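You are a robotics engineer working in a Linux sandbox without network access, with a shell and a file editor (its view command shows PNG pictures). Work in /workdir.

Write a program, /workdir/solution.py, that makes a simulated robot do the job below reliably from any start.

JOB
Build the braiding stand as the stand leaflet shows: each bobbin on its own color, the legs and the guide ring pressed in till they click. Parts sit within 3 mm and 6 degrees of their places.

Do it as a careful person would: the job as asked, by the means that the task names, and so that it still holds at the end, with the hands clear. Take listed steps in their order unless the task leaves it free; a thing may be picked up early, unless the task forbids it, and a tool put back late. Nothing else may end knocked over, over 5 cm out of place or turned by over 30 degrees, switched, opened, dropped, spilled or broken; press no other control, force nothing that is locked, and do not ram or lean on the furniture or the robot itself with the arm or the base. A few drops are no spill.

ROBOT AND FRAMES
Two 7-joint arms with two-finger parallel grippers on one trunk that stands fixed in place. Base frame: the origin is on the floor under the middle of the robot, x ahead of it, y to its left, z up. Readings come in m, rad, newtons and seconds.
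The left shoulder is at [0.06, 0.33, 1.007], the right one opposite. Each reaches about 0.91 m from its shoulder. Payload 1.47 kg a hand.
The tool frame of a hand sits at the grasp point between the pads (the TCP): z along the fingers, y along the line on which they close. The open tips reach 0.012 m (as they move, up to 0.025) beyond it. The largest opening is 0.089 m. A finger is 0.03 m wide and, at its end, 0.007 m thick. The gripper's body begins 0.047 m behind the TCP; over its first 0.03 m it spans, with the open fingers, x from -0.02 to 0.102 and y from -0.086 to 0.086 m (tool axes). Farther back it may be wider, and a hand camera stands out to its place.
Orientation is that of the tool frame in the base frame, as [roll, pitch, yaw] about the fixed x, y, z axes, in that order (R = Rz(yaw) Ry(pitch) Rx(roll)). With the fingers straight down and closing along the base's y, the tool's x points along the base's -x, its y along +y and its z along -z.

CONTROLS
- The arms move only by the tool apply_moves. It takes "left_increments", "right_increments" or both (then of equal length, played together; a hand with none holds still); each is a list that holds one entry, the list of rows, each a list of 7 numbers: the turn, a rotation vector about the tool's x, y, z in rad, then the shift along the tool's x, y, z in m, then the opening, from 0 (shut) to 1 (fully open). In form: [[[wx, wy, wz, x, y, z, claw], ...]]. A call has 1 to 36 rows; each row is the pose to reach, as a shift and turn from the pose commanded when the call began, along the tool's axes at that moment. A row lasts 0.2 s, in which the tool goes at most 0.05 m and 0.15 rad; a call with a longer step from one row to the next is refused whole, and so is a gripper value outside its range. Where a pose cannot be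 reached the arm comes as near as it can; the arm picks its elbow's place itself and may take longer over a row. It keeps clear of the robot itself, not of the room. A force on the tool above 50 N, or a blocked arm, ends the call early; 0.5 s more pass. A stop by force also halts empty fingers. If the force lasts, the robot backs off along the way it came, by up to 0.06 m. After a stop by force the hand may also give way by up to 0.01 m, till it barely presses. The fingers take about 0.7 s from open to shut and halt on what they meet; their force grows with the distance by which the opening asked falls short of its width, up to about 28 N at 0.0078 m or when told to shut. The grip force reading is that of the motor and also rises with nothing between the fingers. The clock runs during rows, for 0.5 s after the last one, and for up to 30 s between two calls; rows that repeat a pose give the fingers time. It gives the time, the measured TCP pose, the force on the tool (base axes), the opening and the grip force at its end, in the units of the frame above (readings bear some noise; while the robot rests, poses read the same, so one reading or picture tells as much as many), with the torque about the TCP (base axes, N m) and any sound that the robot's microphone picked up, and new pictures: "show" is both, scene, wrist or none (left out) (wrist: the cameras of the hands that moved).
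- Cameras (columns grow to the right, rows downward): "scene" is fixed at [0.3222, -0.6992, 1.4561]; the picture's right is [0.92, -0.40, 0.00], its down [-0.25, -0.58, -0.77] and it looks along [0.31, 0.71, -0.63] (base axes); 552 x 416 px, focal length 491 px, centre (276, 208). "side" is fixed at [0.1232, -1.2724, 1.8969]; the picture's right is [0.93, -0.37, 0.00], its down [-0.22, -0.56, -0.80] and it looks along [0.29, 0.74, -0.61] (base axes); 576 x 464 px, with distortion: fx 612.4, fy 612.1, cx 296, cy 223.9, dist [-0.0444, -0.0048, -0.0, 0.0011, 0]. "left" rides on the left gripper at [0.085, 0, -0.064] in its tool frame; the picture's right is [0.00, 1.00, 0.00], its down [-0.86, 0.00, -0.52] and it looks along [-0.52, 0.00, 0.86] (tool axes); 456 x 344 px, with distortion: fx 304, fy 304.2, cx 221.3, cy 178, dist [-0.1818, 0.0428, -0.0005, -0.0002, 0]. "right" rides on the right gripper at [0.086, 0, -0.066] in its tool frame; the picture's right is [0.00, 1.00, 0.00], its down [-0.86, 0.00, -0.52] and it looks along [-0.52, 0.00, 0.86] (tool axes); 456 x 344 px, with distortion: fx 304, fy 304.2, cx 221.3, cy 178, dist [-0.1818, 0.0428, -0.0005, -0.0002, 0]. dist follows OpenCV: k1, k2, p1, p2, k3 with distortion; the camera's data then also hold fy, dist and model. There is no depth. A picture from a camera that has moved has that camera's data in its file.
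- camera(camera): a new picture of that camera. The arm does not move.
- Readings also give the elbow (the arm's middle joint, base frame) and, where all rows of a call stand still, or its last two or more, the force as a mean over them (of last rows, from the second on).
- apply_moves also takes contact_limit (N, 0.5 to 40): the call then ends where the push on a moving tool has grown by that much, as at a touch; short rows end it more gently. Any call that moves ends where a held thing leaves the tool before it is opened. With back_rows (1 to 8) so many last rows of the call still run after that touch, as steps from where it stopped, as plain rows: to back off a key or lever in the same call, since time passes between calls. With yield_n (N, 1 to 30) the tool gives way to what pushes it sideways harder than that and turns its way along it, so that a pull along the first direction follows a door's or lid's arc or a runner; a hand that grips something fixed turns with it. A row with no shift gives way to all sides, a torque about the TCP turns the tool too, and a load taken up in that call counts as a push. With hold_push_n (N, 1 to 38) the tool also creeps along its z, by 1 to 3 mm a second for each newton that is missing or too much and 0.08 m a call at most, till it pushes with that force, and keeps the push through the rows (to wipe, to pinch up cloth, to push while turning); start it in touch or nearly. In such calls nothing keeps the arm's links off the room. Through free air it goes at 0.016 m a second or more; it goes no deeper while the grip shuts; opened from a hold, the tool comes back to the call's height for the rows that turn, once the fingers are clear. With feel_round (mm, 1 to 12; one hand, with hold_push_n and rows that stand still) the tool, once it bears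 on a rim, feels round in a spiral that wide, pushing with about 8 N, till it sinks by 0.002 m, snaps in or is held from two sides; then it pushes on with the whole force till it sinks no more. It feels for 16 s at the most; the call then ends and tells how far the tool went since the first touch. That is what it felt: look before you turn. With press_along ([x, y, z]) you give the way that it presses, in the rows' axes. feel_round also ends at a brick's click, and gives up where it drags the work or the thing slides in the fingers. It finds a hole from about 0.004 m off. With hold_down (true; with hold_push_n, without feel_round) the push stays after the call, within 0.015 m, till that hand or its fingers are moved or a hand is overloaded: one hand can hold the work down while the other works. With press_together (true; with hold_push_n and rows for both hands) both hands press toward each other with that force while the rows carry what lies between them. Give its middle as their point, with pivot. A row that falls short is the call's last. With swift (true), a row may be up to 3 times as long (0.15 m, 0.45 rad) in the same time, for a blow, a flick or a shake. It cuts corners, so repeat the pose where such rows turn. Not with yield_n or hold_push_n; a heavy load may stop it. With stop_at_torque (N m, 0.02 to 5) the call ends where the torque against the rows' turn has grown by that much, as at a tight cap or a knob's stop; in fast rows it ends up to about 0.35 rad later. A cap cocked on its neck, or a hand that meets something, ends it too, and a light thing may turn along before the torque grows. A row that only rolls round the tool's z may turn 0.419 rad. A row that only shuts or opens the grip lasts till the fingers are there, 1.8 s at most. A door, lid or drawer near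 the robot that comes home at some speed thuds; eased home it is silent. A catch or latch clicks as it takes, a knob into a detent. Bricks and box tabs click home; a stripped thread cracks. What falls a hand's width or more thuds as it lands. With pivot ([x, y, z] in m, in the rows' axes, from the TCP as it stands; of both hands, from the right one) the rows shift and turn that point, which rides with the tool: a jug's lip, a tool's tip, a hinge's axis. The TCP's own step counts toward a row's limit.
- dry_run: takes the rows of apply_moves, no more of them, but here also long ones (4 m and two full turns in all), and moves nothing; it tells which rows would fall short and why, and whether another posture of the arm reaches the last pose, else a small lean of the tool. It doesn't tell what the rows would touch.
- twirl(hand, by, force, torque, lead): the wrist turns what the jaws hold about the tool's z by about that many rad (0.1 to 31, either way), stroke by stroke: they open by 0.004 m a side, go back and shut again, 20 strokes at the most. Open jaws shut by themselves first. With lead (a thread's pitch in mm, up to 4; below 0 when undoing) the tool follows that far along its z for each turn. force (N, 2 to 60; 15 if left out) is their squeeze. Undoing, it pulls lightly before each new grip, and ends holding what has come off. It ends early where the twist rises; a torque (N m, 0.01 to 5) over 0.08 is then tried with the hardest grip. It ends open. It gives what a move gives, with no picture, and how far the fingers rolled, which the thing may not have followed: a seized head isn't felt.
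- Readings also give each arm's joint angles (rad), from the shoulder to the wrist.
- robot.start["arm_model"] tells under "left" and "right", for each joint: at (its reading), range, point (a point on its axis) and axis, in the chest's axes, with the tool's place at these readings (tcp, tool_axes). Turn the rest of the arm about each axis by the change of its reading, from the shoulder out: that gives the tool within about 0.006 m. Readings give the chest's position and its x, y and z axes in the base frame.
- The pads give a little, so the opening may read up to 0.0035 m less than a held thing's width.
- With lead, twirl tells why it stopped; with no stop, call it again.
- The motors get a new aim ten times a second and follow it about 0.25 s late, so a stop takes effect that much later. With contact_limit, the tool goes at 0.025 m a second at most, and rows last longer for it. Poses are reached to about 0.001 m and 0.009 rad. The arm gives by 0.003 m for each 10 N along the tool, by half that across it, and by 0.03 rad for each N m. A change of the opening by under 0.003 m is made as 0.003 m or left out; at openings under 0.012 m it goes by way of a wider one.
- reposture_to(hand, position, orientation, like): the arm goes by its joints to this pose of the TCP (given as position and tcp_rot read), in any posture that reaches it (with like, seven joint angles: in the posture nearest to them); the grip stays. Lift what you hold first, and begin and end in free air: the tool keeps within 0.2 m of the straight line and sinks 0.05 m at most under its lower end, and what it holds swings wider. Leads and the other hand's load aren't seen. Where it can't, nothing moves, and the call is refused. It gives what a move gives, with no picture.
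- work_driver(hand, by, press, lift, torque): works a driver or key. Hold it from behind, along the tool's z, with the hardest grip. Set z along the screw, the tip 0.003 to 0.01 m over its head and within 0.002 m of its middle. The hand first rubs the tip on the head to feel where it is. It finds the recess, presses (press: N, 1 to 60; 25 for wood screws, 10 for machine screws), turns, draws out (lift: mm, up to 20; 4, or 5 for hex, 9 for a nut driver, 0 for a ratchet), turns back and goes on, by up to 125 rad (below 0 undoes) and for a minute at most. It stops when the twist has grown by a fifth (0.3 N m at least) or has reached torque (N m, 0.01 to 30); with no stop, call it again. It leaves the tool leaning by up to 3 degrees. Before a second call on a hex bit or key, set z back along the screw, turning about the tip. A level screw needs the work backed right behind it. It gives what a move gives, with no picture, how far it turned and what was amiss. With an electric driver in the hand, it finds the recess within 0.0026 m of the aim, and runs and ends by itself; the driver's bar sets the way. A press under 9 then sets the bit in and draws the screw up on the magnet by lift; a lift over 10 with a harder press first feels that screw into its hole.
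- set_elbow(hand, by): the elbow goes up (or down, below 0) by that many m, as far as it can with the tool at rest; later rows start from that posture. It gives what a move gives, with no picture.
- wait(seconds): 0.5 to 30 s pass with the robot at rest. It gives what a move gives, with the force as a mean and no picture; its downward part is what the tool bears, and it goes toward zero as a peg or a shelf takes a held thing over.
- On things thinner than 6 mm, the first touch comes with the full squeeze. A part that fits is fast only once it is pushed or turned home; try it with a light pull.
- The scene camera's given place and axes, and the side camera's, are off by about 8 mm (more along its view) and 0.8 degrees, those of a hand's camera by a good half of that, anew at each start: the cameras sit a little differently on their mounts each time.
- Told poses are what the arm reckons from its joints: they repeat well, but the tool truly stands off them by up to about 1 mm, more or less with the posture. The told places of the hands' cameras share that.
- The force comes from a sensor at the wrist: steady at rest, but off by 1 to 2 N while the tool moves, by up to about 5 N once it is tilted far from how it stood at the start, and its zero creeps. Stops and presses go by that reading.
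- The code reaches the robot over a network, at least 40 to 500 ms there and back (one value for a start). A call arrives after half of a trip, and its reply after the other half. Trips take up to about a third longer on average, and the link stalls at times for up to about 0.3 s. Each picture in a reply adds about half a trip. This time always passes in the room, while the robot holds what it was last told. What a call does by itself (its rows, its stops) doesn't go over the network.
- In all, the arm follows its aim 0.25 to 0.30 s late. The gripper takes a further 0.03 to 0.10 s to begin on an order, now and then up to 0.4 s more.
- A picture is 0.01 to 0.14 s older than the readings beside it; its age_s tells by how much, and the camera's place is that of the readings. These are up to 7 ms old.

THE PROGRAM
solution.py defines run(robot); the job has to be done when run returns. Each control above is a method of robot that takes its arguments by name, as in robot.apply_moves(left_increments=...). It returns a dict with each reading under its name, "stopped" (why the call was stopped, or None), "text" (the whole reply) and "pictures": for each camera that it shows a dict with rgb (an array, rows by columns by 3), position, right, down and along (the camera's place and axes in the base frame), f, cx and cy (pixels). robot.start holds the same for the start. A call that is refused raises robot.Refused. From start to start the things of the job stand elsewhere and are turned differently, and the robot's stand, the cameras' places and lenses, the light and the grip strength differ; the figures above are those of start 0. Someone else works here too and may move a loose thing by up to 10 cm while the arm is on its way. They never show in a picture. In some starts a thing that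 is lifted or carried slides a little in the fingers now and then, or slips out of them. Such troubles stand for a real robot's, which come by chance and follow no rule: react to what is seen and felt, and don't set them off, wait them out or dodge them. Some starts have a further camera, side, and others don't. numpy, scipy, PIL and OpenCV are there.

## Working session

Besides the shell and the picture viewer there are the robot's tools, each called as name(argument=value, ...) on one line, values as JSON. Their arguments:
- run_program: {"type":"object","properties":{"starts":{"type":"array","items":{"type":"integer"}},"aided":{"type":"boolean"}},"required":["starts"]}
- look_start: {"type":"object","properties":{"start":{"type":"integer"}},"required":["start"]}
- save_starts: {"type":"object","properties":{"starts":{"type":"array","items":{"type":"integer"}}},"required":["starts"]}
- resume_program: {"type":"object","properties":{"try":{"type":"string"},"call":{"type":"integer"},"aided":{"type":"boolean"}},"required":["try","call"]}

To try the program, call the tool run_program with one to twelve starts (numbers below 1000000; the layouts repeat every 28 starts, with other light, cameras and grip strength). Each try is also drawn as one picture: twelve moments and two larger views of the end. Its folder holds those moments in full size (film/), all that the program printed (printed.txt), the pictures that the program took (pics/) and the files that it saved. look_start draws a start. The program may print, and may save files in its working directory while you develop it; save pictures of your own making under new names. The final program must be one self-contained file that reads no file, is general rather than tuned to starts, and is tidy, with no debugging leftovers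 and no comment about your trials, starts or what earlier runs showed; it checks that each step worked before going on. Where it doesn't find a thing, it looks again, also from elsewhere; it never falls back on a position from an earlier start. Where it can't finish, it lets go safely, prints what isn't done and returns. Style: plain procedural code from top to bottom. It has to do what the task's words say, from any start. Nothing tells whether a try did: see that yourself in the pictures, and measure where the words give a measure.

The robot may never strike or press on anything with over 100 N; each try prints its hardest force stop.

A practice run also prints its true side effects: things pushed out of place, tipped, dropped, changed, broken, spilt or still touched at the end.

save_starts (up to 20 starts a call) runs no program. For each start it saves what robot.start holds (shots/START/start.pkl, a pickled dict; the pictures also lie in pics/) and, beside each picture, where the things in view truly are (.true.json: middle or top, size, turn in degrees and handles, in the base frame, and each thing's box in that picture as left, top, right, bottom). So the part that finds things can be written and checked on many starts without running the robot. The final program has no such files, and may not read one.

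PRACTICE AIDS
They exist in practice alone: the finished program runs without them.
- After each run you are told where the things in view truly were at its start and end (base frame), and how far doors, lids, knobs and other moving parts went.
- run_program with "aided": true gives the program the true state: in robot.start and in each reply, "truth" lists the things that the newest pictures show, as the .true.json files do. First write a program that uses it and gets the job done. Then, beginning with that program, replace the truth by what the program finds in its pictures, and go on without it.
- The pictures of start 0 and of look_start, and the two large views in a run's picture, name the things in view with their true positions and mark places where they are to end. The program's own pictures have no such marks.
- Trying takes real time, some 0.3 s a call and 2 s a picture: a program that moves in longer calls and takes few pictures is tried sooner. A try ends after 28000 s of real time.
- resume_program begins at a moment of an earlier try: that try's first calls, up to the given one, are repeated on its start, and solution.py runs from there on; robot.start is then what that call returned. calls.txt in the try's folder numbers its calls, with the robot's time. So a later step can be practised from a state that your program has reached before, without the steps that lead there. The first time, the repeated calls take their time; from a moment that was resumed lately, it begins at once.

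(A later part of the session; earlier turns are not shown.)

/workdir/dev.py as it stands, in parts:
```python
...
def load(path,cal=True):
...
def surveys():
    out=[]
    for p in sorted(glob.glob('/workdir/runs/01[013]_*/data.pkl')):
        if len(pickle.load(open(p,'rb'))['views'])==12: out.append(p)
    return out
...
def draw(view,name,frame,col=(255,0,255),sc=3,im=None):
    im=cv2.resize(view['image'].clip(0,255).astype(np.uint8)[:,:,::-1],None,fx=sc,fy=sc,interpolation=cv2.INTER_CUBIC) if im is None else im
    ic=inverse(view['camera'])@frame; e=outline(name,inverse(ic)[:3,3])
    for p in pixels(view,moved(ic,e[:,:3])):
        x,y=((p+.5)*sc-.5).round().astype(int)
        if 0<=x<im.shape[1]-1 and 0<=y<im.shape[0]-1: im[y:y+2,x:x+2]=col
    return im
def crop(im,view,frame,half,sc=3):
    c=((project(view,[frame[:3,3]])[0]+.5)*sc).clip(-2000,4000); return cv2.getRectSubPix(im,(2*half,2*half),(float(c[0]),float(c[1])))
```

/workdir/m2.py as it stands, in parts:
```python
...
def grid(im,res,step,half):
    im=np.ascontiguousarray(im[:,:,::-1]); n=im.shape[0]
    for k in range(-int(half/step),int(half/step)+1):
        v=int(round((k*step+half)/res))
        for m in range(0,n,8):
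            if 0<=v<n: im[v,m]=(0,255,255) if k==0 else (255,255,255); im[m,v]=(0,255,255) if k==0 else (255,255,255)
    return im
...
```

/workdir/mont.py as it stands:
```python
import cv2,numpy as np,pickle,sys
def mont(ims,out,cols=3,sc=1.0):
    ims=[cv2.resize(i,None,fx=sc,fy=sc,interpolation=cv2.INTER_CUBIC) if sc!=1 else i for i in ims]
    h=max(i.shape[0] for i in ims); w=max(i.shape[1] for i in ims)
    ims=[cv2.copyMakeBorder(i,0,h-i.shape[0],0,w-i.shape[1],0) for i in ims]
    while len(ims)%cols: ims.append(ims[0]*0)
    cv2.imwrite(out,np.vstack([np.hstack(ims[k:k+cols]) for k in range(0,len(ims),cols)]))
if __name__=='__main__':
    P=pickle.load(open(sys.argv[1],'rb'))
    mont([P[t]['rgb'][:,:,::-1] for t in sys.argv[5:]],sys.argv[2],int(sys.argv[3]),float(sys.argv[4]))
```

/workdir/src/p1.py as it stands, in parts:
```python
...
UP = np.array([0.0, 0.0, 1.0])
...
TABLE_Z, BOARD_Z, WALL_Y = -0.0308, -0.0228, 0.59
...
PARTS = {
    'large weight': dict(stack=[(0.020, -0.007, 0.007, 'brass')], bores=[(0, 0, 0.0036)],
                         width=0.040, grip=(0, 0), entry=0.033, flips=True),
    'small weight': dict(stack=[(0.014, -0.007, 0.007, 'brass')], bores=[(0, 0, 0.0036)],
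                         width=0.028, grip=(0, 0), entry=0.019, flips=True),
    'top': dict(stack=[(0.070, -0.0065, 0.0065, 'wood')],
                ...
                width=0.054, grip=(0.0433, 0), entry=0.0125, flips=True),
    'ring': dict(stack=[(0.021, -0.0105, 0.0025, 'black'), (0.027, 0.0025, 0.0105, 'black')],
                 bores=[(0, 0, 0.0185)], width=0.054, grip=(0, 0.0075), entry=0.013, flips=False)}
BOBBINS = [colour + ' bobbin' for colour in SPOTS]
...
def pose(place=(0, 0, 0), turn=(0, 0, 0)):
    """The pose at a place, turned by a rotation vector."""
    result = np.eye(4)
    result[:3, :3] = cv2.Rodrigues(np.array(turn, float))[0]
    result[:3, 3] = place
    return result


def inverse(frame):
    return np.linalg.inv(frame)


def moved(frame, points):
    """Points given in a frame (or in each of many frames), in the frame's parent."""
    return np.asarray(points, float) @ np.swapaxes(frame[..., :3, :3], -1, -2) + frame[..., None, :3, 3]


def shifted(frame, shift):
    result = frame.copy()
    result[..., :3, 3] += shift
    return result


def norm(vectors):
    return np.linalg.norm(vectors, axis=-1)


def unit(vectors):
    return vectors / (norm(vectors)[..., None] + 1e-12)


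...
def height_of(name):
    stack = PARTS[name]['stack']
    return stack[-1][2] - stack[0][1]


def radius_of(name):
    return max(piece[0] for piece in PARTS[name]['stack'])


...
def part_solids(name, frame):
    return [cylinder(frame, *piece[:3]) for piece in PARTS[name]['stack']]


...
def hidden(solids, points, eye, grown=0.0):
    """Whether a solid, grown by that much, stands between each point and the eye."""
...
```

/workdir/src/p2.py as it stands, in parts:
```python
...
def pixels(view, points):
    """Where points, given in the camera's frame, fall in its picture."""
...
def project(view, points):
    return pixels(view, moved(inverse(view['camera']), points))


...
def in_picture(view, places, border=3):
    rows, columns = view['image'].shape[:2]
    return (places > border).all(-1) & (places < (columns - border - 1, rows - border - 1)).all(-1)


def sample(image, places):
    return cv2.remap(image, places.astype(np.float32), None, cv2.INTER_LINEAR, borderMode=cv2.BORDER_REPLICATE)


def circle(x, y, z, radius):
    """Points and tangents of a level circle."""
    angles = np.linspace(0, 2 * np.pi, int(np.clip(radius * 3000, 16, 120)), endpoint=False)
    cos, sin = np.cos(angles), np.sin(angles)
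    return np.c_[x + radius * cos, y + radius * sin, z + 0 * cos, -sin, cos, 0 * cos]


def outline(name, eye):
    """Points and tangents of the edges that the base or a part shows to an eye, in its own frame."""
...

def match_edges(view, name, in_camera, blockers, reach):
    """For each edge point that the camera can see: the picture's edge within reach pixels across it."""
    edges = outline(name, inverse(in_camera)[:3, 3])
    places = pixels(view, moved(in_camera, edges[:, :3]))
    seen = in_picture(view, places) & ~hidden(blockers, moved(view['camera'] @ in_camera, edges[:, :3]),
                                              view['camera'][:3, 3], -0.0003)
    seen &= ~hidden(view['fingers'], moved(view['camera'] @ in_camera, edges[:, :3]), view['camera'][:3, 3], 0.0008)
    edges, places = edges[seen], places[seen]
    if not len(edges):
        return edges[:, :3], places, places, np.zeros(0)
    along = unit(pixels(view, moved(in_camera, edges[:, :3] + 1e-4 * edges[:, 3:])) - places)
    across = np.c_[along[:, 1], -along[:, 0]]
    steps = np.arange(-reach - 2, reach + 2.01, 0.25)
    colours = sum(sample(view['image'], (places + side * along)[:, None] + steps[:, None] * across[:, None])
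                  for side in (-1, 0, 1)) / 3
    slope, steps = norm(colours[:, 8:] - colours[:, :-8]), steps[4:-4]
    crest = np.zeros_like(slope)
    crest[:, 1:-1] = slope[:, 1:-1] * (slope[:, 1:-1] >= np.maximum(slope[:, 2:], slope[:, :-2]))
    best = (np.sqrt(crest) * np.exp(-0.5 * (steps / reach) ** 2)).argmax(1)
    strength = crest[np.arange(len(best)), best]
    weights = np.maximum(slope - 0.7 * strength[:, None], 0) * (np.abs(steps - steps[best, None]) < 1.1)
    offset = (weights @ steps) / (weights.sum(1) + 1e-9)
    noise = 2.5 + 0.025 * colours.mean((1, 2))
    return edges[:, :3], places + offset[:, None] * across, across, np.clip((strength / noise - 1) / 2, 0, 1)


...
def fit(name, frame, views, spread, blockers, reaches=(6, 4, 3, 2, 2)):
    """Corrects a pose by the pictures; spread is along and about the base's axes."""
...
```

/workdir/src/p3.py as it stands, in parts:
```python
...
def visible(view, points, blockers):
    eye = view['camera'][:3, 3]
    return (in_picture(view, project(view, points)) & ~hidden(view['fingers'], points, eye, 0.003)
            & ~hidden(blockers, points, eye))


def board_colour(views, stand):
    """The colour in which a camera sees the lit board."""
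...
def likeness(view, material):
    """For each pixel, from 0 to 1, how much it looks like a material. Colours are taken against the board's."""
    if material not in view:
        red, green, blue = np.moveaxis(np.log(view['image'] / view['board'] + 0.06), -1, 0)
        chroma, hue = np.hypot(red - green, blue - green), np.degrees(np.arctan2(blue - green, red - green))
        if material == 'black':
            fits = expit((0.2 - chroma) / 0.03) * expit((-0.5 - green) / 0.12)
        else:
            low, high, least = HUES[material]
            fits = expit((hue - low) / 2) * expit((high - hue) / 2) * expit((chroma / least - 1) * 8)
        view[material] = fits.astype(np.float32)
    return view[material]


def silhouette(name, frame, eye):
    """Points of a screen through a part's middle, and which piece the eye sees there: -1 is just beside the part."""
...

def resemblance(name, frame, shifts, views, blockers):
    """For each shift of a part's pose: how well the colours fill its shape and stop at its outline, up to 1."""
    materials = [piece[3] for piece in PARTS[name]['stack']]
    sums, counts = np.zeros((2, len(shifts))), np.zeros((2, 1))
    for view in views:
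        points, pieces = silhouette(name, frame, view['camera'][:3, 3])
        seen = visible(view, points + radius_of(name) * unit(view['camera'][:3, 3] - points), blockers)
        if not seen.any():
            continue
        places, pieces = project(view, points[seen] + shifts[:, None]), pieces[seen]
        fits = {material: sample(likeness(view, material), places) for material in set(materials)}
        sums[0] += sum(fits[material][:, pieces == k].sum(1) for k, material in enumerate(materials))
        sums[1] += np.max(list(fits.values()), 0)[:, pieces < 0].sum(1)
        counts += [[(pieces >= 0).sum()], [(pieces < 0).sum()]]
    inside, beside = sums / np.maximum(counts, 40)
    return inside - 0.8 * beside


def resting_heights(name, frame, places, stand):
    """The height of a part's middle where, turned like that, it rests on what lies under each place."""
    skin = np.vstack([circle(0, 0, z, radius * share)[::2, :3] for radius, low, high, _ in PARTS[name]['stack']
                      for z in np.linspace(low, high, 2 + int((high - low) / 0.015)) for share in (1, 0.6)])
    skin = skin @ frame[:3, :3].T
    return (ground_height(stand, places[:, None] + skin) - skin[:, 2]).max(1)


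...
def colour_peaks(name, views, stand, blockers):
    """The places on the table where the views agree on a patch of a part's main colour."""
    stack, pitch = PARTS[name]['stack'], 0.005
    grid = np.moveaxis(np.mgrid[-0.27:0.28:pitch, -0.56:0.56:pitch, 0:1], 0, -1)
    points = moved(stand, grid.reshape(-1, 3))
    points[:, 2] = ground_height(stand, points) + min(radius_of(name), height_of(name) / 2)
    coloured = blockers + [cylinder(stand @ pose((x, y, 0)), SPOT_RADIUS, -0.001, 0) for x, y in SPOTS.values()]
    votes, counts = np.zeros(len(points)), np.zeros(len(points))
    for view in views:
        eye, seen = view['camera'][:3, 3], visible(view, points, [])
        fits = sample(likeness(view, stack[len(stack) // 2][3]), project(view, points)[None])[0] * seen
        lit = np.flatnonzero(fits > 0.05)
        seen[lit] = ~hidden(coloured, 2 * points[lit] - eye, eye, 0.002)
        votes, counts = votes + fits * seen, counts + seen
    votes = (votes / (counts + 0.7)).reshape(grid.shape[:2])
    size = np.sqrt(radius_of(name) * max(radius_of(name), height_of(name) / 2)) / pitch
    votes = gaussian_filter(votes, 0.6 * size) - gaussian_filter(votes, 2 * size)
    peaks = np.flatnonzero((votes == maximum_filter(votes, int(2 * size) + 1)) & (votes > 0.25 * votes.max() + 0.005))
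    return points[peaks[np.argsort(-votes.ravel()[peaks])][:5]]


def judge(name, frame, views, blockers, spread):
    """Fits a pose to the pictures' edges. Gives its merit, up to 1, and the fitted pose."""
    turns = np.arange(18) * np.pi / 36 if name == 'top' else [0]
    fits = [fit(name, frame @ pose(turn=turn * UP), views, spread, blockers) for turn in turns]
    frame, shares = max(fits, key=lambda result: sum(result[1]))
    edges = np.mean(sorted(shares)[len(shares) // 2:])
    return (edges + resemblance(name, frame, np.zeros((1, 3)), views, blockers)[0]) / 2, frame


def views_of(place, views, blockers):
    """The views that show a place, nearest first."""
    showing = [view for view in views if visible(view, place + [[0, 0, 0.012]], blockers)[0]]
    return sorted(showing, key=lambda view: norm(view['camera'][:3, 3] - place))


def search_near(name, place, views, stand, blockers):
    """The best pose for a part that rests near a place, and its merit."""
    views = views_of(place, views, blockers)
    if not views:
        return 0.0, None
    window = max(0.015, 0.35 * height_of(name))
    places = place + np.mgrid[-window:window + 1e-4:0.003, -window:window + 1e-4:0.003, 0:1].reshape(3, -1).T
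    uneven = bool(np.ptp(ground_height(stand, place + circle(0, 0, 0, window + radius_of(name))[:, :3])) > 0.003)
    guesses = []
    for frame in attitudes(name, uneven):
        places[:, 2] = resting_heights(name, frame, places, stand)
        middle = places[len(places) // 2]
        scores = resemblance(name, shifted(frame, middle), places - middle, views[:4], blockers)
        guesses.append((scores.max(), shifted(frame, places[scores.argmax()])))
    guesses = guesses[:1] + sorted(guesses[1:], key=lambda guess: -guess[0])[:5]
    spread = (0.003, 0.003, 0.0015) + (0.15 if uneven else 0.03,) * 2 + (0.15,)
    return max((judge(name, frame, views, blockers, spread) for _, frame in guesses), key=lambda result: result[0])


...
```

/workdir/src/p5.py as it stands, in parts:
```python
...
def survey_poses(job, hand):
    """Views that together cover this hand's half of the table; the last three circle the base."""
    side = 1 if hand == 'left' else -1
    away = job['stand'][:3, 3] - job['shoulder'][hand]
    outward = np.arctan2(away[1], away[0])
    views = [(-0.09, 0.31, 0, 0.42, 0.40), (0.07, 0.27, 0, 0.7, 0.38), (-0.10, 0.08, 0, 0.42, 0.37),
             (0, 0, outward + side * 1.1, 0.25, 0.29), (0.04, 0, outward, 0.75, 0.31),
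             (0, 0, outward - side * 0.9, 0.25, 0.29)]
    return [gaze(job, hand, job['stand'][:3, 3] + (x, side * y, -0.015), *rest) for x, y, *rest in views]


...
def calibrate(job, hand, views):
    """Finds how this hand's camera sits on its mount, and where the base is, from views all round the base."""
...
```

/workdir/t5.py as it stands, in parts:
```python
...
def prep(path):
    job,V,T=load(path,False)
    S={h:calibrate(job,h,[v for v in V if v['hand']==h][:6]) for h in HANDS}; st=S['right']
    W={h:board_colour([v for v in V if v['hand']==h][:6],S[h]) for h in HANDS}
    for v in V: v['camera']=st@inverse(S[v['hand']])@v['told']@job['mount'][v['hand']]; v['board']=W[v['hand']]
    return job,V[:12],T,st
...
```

View /workdir/v/m.png

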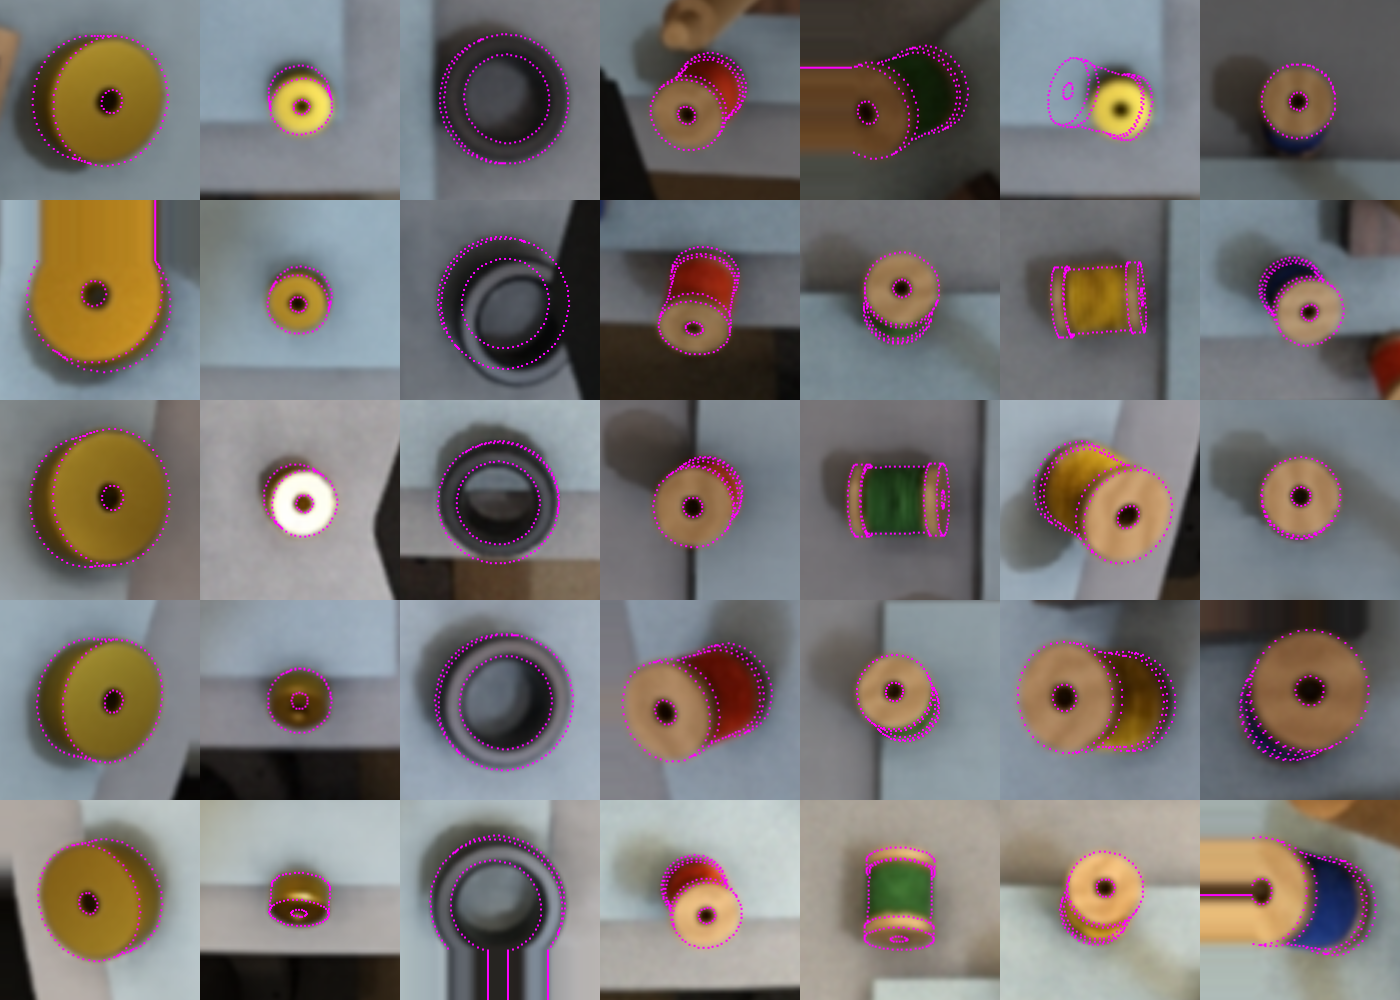

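```bash
cd /workdir; ls src; wc -l src/p*.py
```

```text
dev_collect.py
dev_rec.py
dev_survey.py
p1.py
p2.py
p3.py
p4.py
p5.py
  223 src/p1.py
  167 src/p2.py
  158 src/p3.py
  165 src/p4.py
  116 src/p5.py
  829 total
```

```bash
cd /workdir; cat > t6.py <<'EOF'
from t5 import *
job,V,T,st=prep('runs/010_start28/data.pkl')
ims=[]
for v in V[:6]:
    im=v['image'].clip(0,255).astype(np.uint8)[:,:,::-1]; ims.append(im)
for v in V[:3]:
    L=np.stack([likeness(v,'blue'),likeness(v,'yellow'),likeness(v,'wood')],-1); ims.append((L*255).astype(np.uint8))
mont(ims,'v/m.png',3,1.1)
ims=[]
for s in (1,4,6):
    job,V,T=load(f'runs/009_start{s}/data.pkl',False)
    vs=[v for v in V if v['hand']=='right']; st=calibrate(job,'right',[v for v in vs if v['tag']!='close'])
    t=[t for t in T if t['name']=='guide ring'][0]; f=pose(t['centre']); print(t)
    v=vs[-1]; v['camera']=v['told']@job['mount']['right']; v['image']=255*(v['image']/255)**.6
    im=cv2.resize(v['image'].clip(0,255).astype(np.uint8)[:,:,::-1],None,fx=3,fy=3,interpolation=cv2.INTER_CUBIC)
    ims.append(crop(im,v,f,220))
P=pickle.load(open('runs/008_start0/pics.pkl','rb'))
for k in ('ring_held','ring_over','ring_done'):
    im=(255*(P[k]['rgb'][:,:,::-1]/255)**.55).astype(np.uint8); ims.append(cv2.resize(im[170:317,148:295],(440,440),interpolation=cv2.INTER_CUBIC))
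mont(ims,'v/m2.png',3)
EOF
python t6.py
```

```text
Traceback (most recent call last):
  File "/workdir/t6.py", line 11, in <module>
    job,V,T=load(f'runs/009_start{s}/data.pkl',False)
            ~~~~^^^^^^^^^^^^^^^^^^^^^^^^^^^^^^^^^^^^^
  File "/workdir/dev.py", line 10, in load
    w=make_view(v['pic']); w.update({k:v[k] for k in v if k!='pic'}); w.update(fingers=finger_solids(v['tool'],v['opening'])); w['camera']=w['told']@v['mount']; V.append(w)
                                                                                                                                                     ~^^^^^^^^^
KeyError: 'mount'
```

View /workdir/v/m.png

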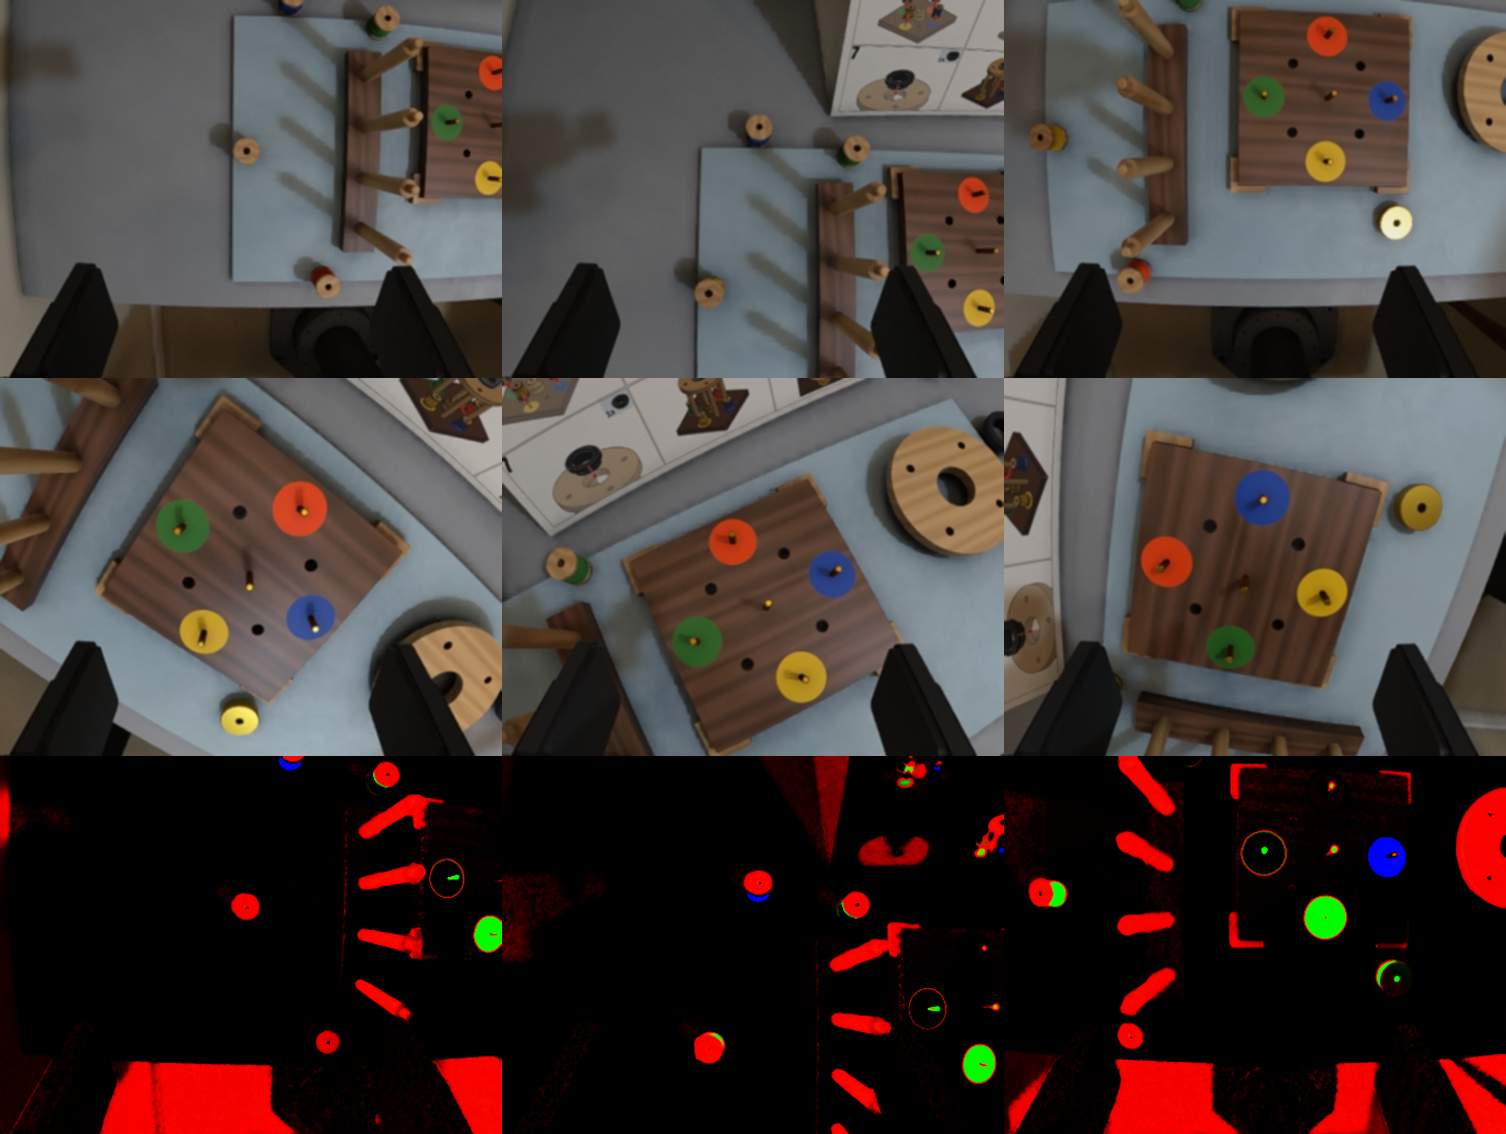

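View /workdir/v/m2.png

```text
The path /workdir/v/m2.png does not exist. Please provide a valid path.
```

```bash
cd /workdir; sed -i "s/w\['told'\]@v\['mount'\]; V/w['told']@v.get('mount',np.eye(4)); V/" dev.py; python t6.py
```

```text
{'name': 'guide ring', 'centre': [0.561, -0.368, 0.75], 'size': [0.054, 0.054, 0.021], 'yaw': 127.0, 'tilt': 0, 'foot_top_z': [0.74, 0.761]}
{'name': 'guide ring', 'centre': [0.397, -0.42, 0.755], 'size': [0.054, 0.054, 0.021], 'yaw': -23.0, 'tilt': 16, 'foot_top_z': [0.737, 0.774]}
{'name': 'guide ring', 'centre': [0.473, -0.236, 0.758], 'size': [0.054, 0.054, 0.021], 'yaw': 169.0, 'tilt': 0, 'foot_top_z': [0.748, 0.769]}
```

View /workdir/v/m2.png

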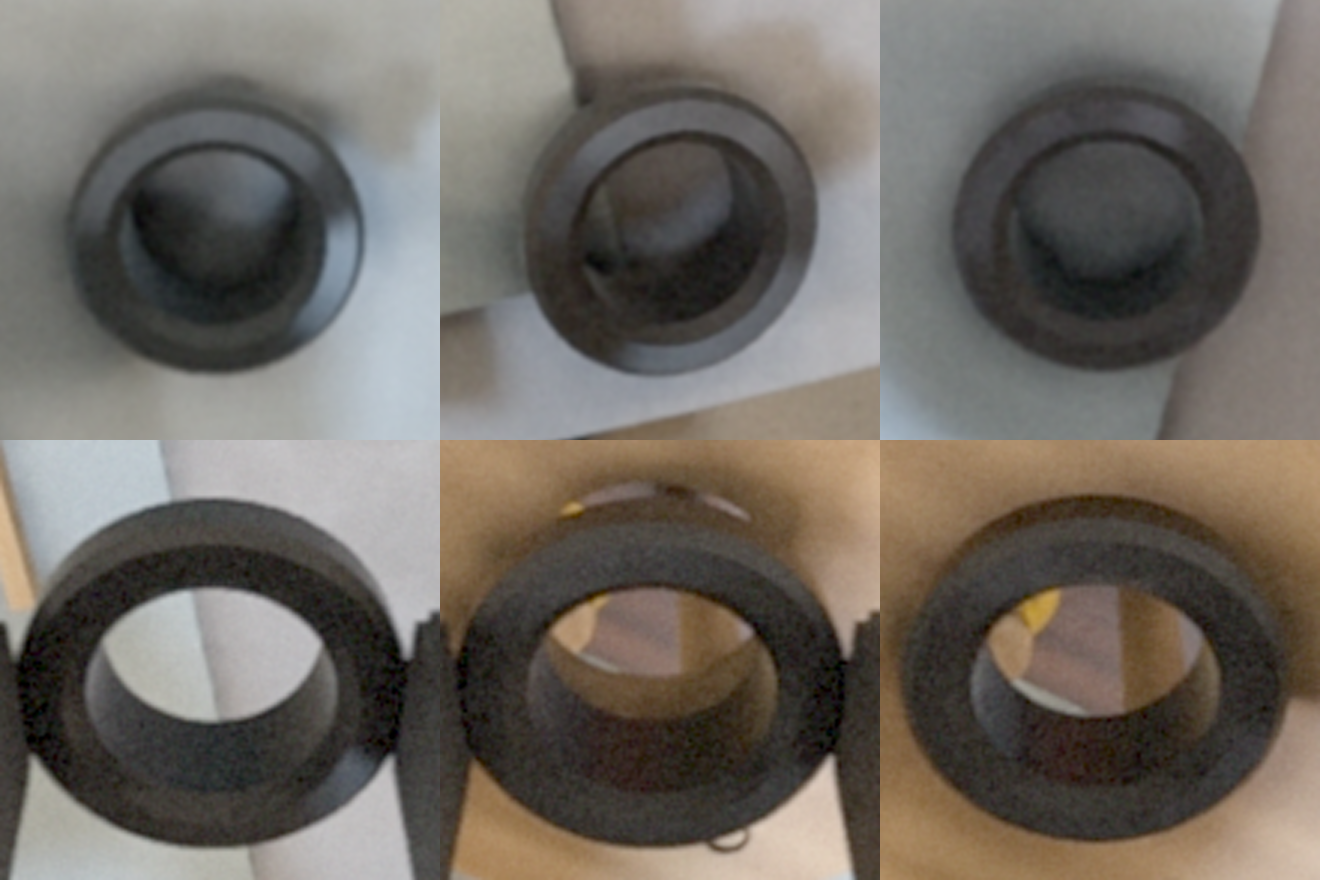

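```bash
cd /workdir; python - <<'EOF'
s=open('src/p3.py').read()
s=s.replace("""            fits = expit((0.2 - chroma) / 0.03) * expit((-0.5 - green) / 0.12)
""","""            size = int(0.06 * view['focal'][0] / (view['camera'][2, 3] - view['table']))
            around = cv2.morphologyEx(green, cv2.MORPH_CLOSE, np.ones((size, size)))
            fits = expit((0.24 - chroma) / 0.03) * expit((around - green - 0.36) / 0.1)
""")
a=s.index("    votes, counts = np.zeros(len(points)), np.zeros(len(points))"); b=s.index("    peaks = np.flatnonzero(")
s=s[:a]+'''    votes, counts, main = np.zeros((3, len(points)))
    for view in views:
        eye, seen, places = view['camera'][:3, 3], visible(view, points, []), project(view, points)[None]
        fits = np.array([sample(likeness(view, piece[3]), places)[0] for piece in stack])
        lit = np.flatnonzero(seen & (fits.max(0) > 0.05))
        seen[lit] = ~hidden(coloured, 2 * points[lit] - eye, eye, 0.002)
        votes, counts, main = votes + fits.max(0) * seen, counts + seen, np.maximum(main, fits[len(stack) // 2] * seen)
    votes, main = (votes / (counts + 0.7)).reshape(grid.shape[:2]), main.reshape(grid.shape[:2])
    size = np.sqrt(radius_of(name) * max(radius_of(name), height_of(name) / 2)) / pitch
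    votes = gaussian_filter(votes, 0.6 * size) - gaussian_filter(votes, 2 * size)
    votes *= np.minimum(8 * gaussian_filter(main, size), 1)
'''+s[b:]
s=s.replace("(votes > 0.25 * votes.max() + 0.005)","(votes > 0.3 * votes.max() + 0.01)")
open('src/p3.py','w').write(s)
s=open('src/p5.py').read()
s=s.replace("""    views = [(-0.09, 0.31, 0, 0.42, 0.40), (0.07, 0.27, 0, 0.7, 0.38), (-0.10, 0.08, 0, 0.42, 0.37),
""","""    views = [(-0.09, 0.31, 0, 0.42, 0.40), (-0.04, 0.29, side * 1.4, 0.15, 0.34), (0.07, 0.27, 0, 0.7, 0.38),
             (-0.10, 0.08, 0, 0.42, 0.37),
""")
open('src/p5.py','w').write(s)
s=open('t5.py').read()
s=s.replace("v['board']=W[v['hand']]","v['board']=W[v['hand']]; v['table']=st[2,3]+TABLE_Z")
open('t5.py','w').write(s)
EOF
cat > t7.py <<'EOF'
from t5 import *
import dev
# ring only: survey views and close views, several shapes
data=[prep(p) for p in surveys()]
close=[]
for s in (1,4,6):
    job,V,T=load(f'runs/009_start{s}/data.pkl',False)
    vs=[v for v in V if v['hand']=='right']; st=calibrate(job,'right',[v for v in vs if v['tag']!='close']); W=board_colour(vs[:5],st)
    for v in vs: v['board']=W; v['table']=.74; v['camera']=v['told']@job['mount']['right']
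    close.append((job,vs[-1:],T,st))
shapes={'old':([(0.021,-0.0105,0.0025,'black'),(0.027,0.0025,0.0105,'black')],.0185),
 'cone':([(0.021,-0.0105,0.0025,'black'),(0.027,0.0025,0.008,'black'),(0.0203,0.008,0.0105,'black')],.0178),
 'low':([(0.021,-0.0105,0.0025,'black'),(0.027,0.0025,0.0085,'black')],.0178),
 'low2':([(0.021,-0.0105,0.0025,'black'),(0.0265,0.0025,0.0085,'black')],.0185)}
for k,(stack,b) in shapes.items():
    PARTS['ring']['stack']=stack; PARTS['ring']['bores']=[(0,0,b)]; R=[]
    for job,V,T,st in data+close:
        t=[t for t in T if t['name']=='guide ring'][0]
        if t['centre'][2]>.757 or t['centre'][2]<.7505: assert t['tilt']<3
        m,f=search_near('ring',np.array(t['centre'])+[.004,-.003,0],V,st,[])
        R.append([m,*((f[:3,3]-t['centre'])*1000),np.degrees(np.arccos(f[2,2]))-t['tilt']])
    R=np.array(R); print(k,'median',np.median(R[:-3],0),'worst',R[:-3,0].min(),np.abs(R[:-3,1:]).max(0)); print(R[-3:].round(2)); print(np.sort(norm(R[:-3,1:3])).round(1))
EOF
python t7.py
```

```text
old median [ 0.601  0.522  0.5    1.016 15.251] worst 0.5067428927764609 [ 10.005   5.717  12.171 177.826]
[[ 0.56 -1.85  0.87 -3.58  0.94]
 [ 0.59 -1.16 -0.07 -3.18 -0.08]
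 [ 0.62  0.05 -1.12 -3.07  0.66]]
[ 0.4  0.4  0.5  0.5  0.6  1.   1.1  1.7  2.2  2.2  2.4  3.6  3.9  4.5  6.3  7.6  7.6  7.8  8.2  9.6 10. ]
cone median [ 0.599  0.483 -0.087  1.247  8.863] worst 0.5074305468654261 [  8.587   6.582   8.856 176.848]
[[ 0.56 -2.21  0.99 -1.74  0.61]
 [ 0.53  0.97 -0.46  2.73 -5.21]
 [ 0.59 -0.18 -1.19 -0.96  0.74]]
[0.3 0.4 0.8 0.8 0.8 0.9 0.9 1.2 1.2 1.6 2.  2.4 2.6 3.7 7.2 7.7 7.7 8.2 8.3 8.5 8.7]
low median [0.595 0.345 0.546 1.22  5.729] worst 0.5091872272915532 [ 10.038   5.807   9.089 178.989]
[[ 0.57 -1.94  0.94 -1.84  1.08]
 [ 0.57  1.92 -0.76  3.05  5.24]
 [ 0.6   4.06 -0.37  5.09 18.7 ]]
[ 0.3  0.4  0.4  0.5  0.6  0.8  1.3  1.4  1.5  1.9  2.1  2.7  3.8  5.8  6.1  6.9  7.5  7.5  7.6  7.7 10.2]
low2 median [0.588 2.105 1.074 0.175 5.713] worst 0.49525743259586164 [  9.12    7.274   9.968 176.21 ]
[[ 0.58 -0.93  0.91  0.62  1.42]
 [ 0.6  -0.02 -0.83  1.54 -0.15]
 [ 0.64  1.24 -0.69  1.83  0.94]]
[0.2 0.5 1.  1.1 1.1 1.3 1.4 1.7 2.1 3.1 3.4 5.7 6.8 7.2 7.2 8.  8.3 8.4 8.6 9.4 9.6]
```

```bash
cd /workdir; cat > t8.py <<'EOF'
from t5 import *
data=[prep(p) for p in surveys()]
ims=[];n=0
for job,V,T,st in data:
    t=[t for t in T if t['name']=='guide ring'][0]
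    if t['tilt']: continue
    m,f=search_near('ring',np.array(t['centre'])+[.004,-.003,0],V,st,[])
    if norm((f[:3,3]-t['centre'])[:2])<4e-3: continue
    vs=views_of(f[:3,3],V,[]); g=pose(t['centre'])
    m2,g=judge('ring',g,vs,[],(.002,.002,.001,.01,.01,.1)); z=np.zeros((1,3))
    print(len(vs),'found %.2f res %.2f tilt %.0f | true %.2f res %.2f'%(m,resemblance('ring',f,z,vs,[])[0],np.degrees(np.arccos(f[2,2])),m2,resemblance('ring',g,z,vs,[])[0]),(g[:3,3]-t['centre'])*1000)
    for v in (vs*3)[:2]:
        ims.append(crop(draw(v,'ring',f),v,g,100)); ims.append(crop(draw(v,'ring',g,(0,255,0)),v,g,100))
        L=cv2.resize((likeness(v,'black')*255).astype(np.uint8),None,fx=3,fy=3); ims.append(crop(np.dstack([L]*3),v,g,100))
mont(ims[:30],'v/m.png',6,1.2)
EOF
python t8.py
```

```text
3 found 0.57 res 0.62 tilt 178 | true 0.47 res 0.34 [-1.083 -0.021 -0.048]
3 found 0.54 res 0.59 tilt 20 | true 0.43 res 0.34 [-1.413  1.337  0.722]
3 found 0.57 res 0.60 tilt 2 | true 0.40 res 0.23 [-0.347 -1.456 -1.939]
3 found 0.56 res 0.60 tilt 2 | true 0.43 res 0.29 [-1.167  0.6   -0.713]
3 found 0.55 res 0.52 tilt 147 | true 0.59 res 0.51 [ 0.423  0.268 -0.074]
```

View /workdir/v/m.png

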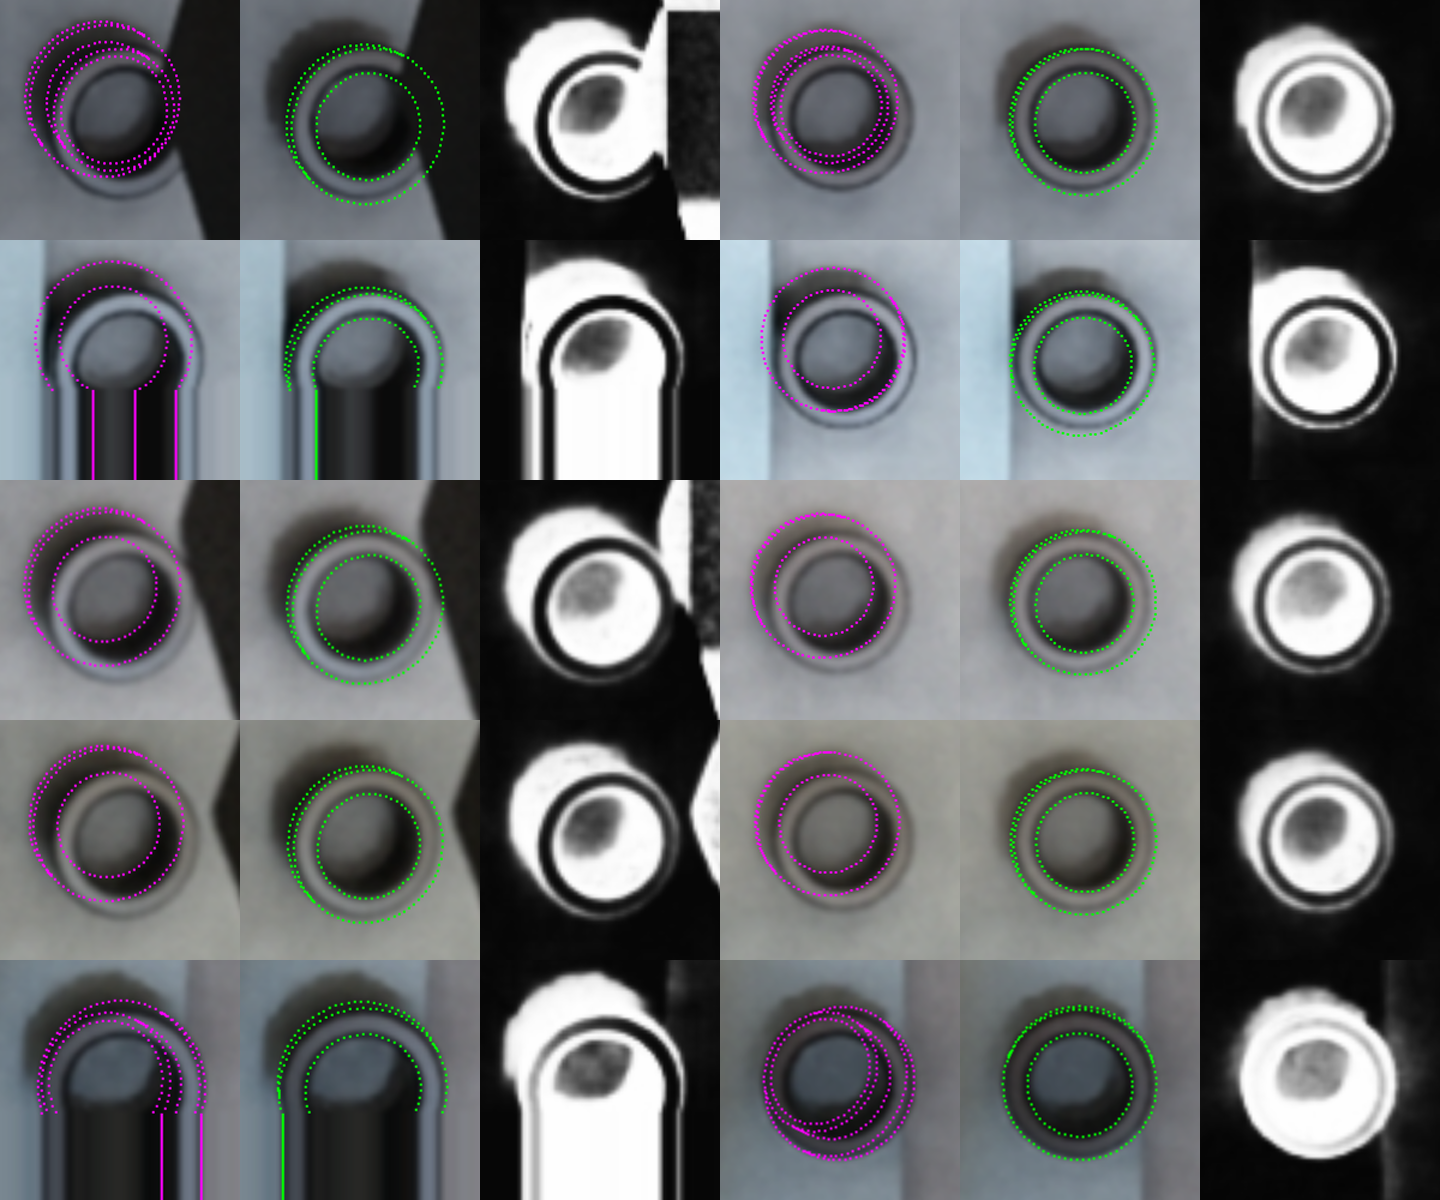

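```bash
cd /workdir; python - <<'EOF'
s=open('src/p1.py').read()
s=s.replace("""    'ring': dict(stack=[(0.021, -0.0105, 0.0025, 'black'), (0.027, 0.0025, 0.0105, 'black')],
                 bores=[(0, 0, 0.0185)], width=0.054, grip=(0, 0.0075), entry=0.013, flips=False)}""",
"""    'ring': dict(stack=[(0.021, -0.0105, 0.0025, 'black'), (0.027, 0.0025, 0.0085, 'black'),
                        (0.025, 0.0085, 0.0105, 'gloss')], bores=[(0, 0, 0.0175)], funnel=(0.020, 0.0025),
                 width=0.054, grip=(0, 0.0065), entry=0.013, flips=False)}""")
open('src/p1.py','w').write(s)

s=open('src/p2.py').read()
a=s.index("    stack = PARTS[name]['stack']\n    edges = [circle(x, y, z"); b=s.index("def match_edges")
s=s[:a]+'''    part, away, edges = PARTS[name], np.hypot(eye[0], eye[1]), []
    for radius, low, high, _ in part['stack']:
        edges += [circle(0, 0, low, radius), circle(0, 0, high, radius)]
        if away > 1.5 * radius and high - low > 0.003:
            for angle in np.arctan2(eye[1], eye[0]) + np.arccos(radius / away) * np.array([-1, 1]):
                edges.append([(radius * np.cos(angle), radius * np.sin(angle), z, 0, 0, 1)
                              for z in np.arange(low + 0.001, high, 0.002)])
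    edges = np.vstack(edges)
    edges = [edges[~hidden(part_solids(name, np.eye(4)), edges[:, :3], eye, -0.0001)]]
    near = np.copysign(height_of(name) / 2, eye[2])
    if abs(eye[2]) > abs(near) + 0.2 * away:
        far = -near
        if 'funnel' in part and near > 0:
            edges.append(circle(0, 0, near, part['funnel'][0]))
            near -= part['funnel'][1]
        for x, y, radius in part['bores']:
            edges.append(circle(x, y, near, radius))
            if radius > 0.01:
                bottom = circle(x, y, far, radius)
                mouth = bottom[:, :2] + (eye - bottom[:, :3])[:, :2] * (near - far) / (eye[2] - far)
                edges.append(bottom[norm(mouth) < radius - 0.001])
    return np.vstack(edges)


def shown_edges(view, name, in_camera, blockers):
    """The edge points in view: in the model's frame, in the picture, and the direction across each."""
    edges, eye = outline(name, inverse(in_camera)[:3, 3]), view['camera'][:3, 3]
    places, points = pixels(view, moved(in_camera, edges[:, :3])), moved(view['camera'] @ in_camera, edges[:, :3])
    seen = (in_picture(view, places) & ~hidden(blockers, points, eye, -0.0003)
            & ~hidden(view['fingers'], points, eye, 0.0008))
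    edges, places = edges[seen], places[seen]
    along = unit(pixels(view, moved(in_camera, edges[:, :3] + 1e-4 * edges[:, 3:])) - places)
    return edges[:, :3], places, np.c_[along[:, 1], -along[:, 0]]


'''+s[b:]
a=s.index("    edges = outline(name, inverse(in_camera)[:3, 3])\n    places = pixels"); b=s.index("    steps = np.arange(-reach - 2")
s=s[:a]+'''    points, places, across = shown_edges(view, name, in_camera, blockers)
    if not len(points):
        return points, places, across, np.zeros(0)
    along = np.c_[-across[:, 1], across[:, 0]]
'''+s[b:]
s=s.replace("return edges[:, :3], places + offset[:, None] * across","return points, places + offset[:, None] * across")
open('src/p2.py','w').write(s)

s=open('src/p3.py').read()
a=s.index("def resemblance("); b=s.index("def resting_heights")
s=s[:a]+'''def colour_match(name, frame, shifts, views, blockers):
    """For each shift of a part's pose: how well the colours fill its shape and stop at its outline, up to 1."""
    materials = {k: piece[3] for k, piece in enumerate(PARTS[name]['stack']) if piece[3] != 'gloss'}
    sums, counts = np.zeros((2, len(shifts))), np.zeros((2, 1))
    for view in views:
        points, pieces = silhouette(name, frame, view['camera'][:3, 3])
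        seen = visible(view, points + radius_of(name) * unit(view['camera'][:3, 3] - points), blockers)
        if not seen.any():
            continue
        places, pieces = project(view, points[seen] + shifts[:, None]), pieces[seen]
        fits = {material: sample(likeness(view, material), places) for material in set(materials.values())}
        sums[0] += sum(fits[material][:, pieces == k].sum(1) for k, material in materials.items())
        sums[1] += np.max(list(fits.values()), 0)[:, pieces < 0].sum(1)
        counts += [[np.isin(pieces, list(materials)).sum()], [(pieces < 0).sum()]]
    inside, beside = sums / np.maximum(counts, 40)
    return inside - (0.3 if name == 'ring' else 0.8) * beside


def direction_match(name, frame, shifts, views, blockers, blur):
    """For each shift of a part's pose: how well the pictures' edges, blurred by that many m, run along its own."""
    total, count = np.zeros(len(shifts)), 0
    for view in views:
        width = max(0.5, round(2 * blur * view['focal'][0] / norm((frame - view['camera'])[:3, 3])) / 2)
        if width not in view:
            down, right = np.gradient(np.log(view['image'] + 12), axis=(0, 1))
            doubled = np.dstack([(right ** 2 - down ** 2).sum(2), (2 * right * down).sum(2)])
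            view[width] = cv2.GaussianBlur(doubled / (norm(doubled)[..., None] + 0.004), (0, 0), width)
        points, _, across = shown_edges(view, name, inverse(view['camera']) @ frame, blockers)
        if len(points):
            found = sample(view[width], project(view, moved(frame, points) + shifts[:, None]))
            total += (found * np.c_[across[:, 0] ** 2 - across[:, 1] ** 2, 2 * across.prod(1)]).sum((1, 2))
            count += len(points)
    return total / max(count, 60)


'''+s[b:]
s=s.replace("""    frame, shares = max(fits, key=lambda result: sum(result[1]))
    edges = np.mean(sorted(shares)[len(shares) // 2:])
    return (edges + resemblance(name, frame, np.zeros((1, 3)), views, blockers)[0]) / 2, frame
""","""    frame, shares = max(fits, key=lambda result: sum(result[1]))
    here = name, frame, np.zeros((1, 3)), views, blockers
    return (np.mean(shares) + direction_match(*here, 0)[0] + colour_match(*here)[0]) / 3, frame
""")
s=s.replace("""        scores = resemblance(name, shifted(frame, middle), places - middle, views[:4], blockers)
""","""        around = name, shifted(frame, middle), places - middle, views[:3], blockers
        scores = colour_match(*around) + 2 * direction_match(*around, 0.0012)
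""")
s=s.replace("likeness(view, piece[3]), places)[0] for piece in stack])","likeness(view, piece[3]), places)[0] for piece in stack[:2]])")
s=s.replace("fits[len(stack) // 2] * seen","fits[-1] * seen")
s=s.replace("for piece in stack[:2]])","for piece in stack])").replace("stack, pitch = PARTS[name]['stack'], 0.005","stack, pitch = PARTS[name]['stack'][:2], 0.005")
s=s.replace("fits = [fit(name, frame @ pose(turn=turn * UP), views, spread, blockers) for turn in turns]","fits = [fit(name, frame @ pose(turn=turn * UP), views, spread, blockers, reaches) for turn in turns]")
s=s.replace("    turns = np.arange(18)","    scale = max(view['focal'][0] / norm((frame - view['camera'])[:3, 3]) for view in views)\n    reaches = np.maximum(np.array([0.0025, 0.002, 0.001, 0.0006]) * scale, 1.5).round(1)\n    turns = np.arange(18)")
open('src/p3.py','w').write(s)
s=open('t7.py').read()
a=s.index("shapes={"); b=s.index("for k,(stack")
s=s[:a]+"shapes={'new':(PARTS['ring']['stack'],.0175)}\n"+s[b:]
open('t7.py','w').write(s)
EOF
time python t7.py
```

```text
new median [ 0.739  0.21  -0.127  0.183  1.089] worst 0.6626432137067481 [  4.019   1.37    6.131 158.881]
[[ 0.72 -2.    0.94 -1.68  0.74]
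 [ 0.6   0.48 -0.34  3.03  1.15]
 [ 0.56  2.15  0.25  3.22  4.86]]
[0.2 0.2 0.3 0.3 0.4 0.4 0.4 0.5 0.5 0.7 0.8 0.9 1.1 1.1 1.2 1.3 1.5 1.7 3.1 3.5 4. ]
real	0m32.341s
user	0m32.302s
sys	0m0.885s
```

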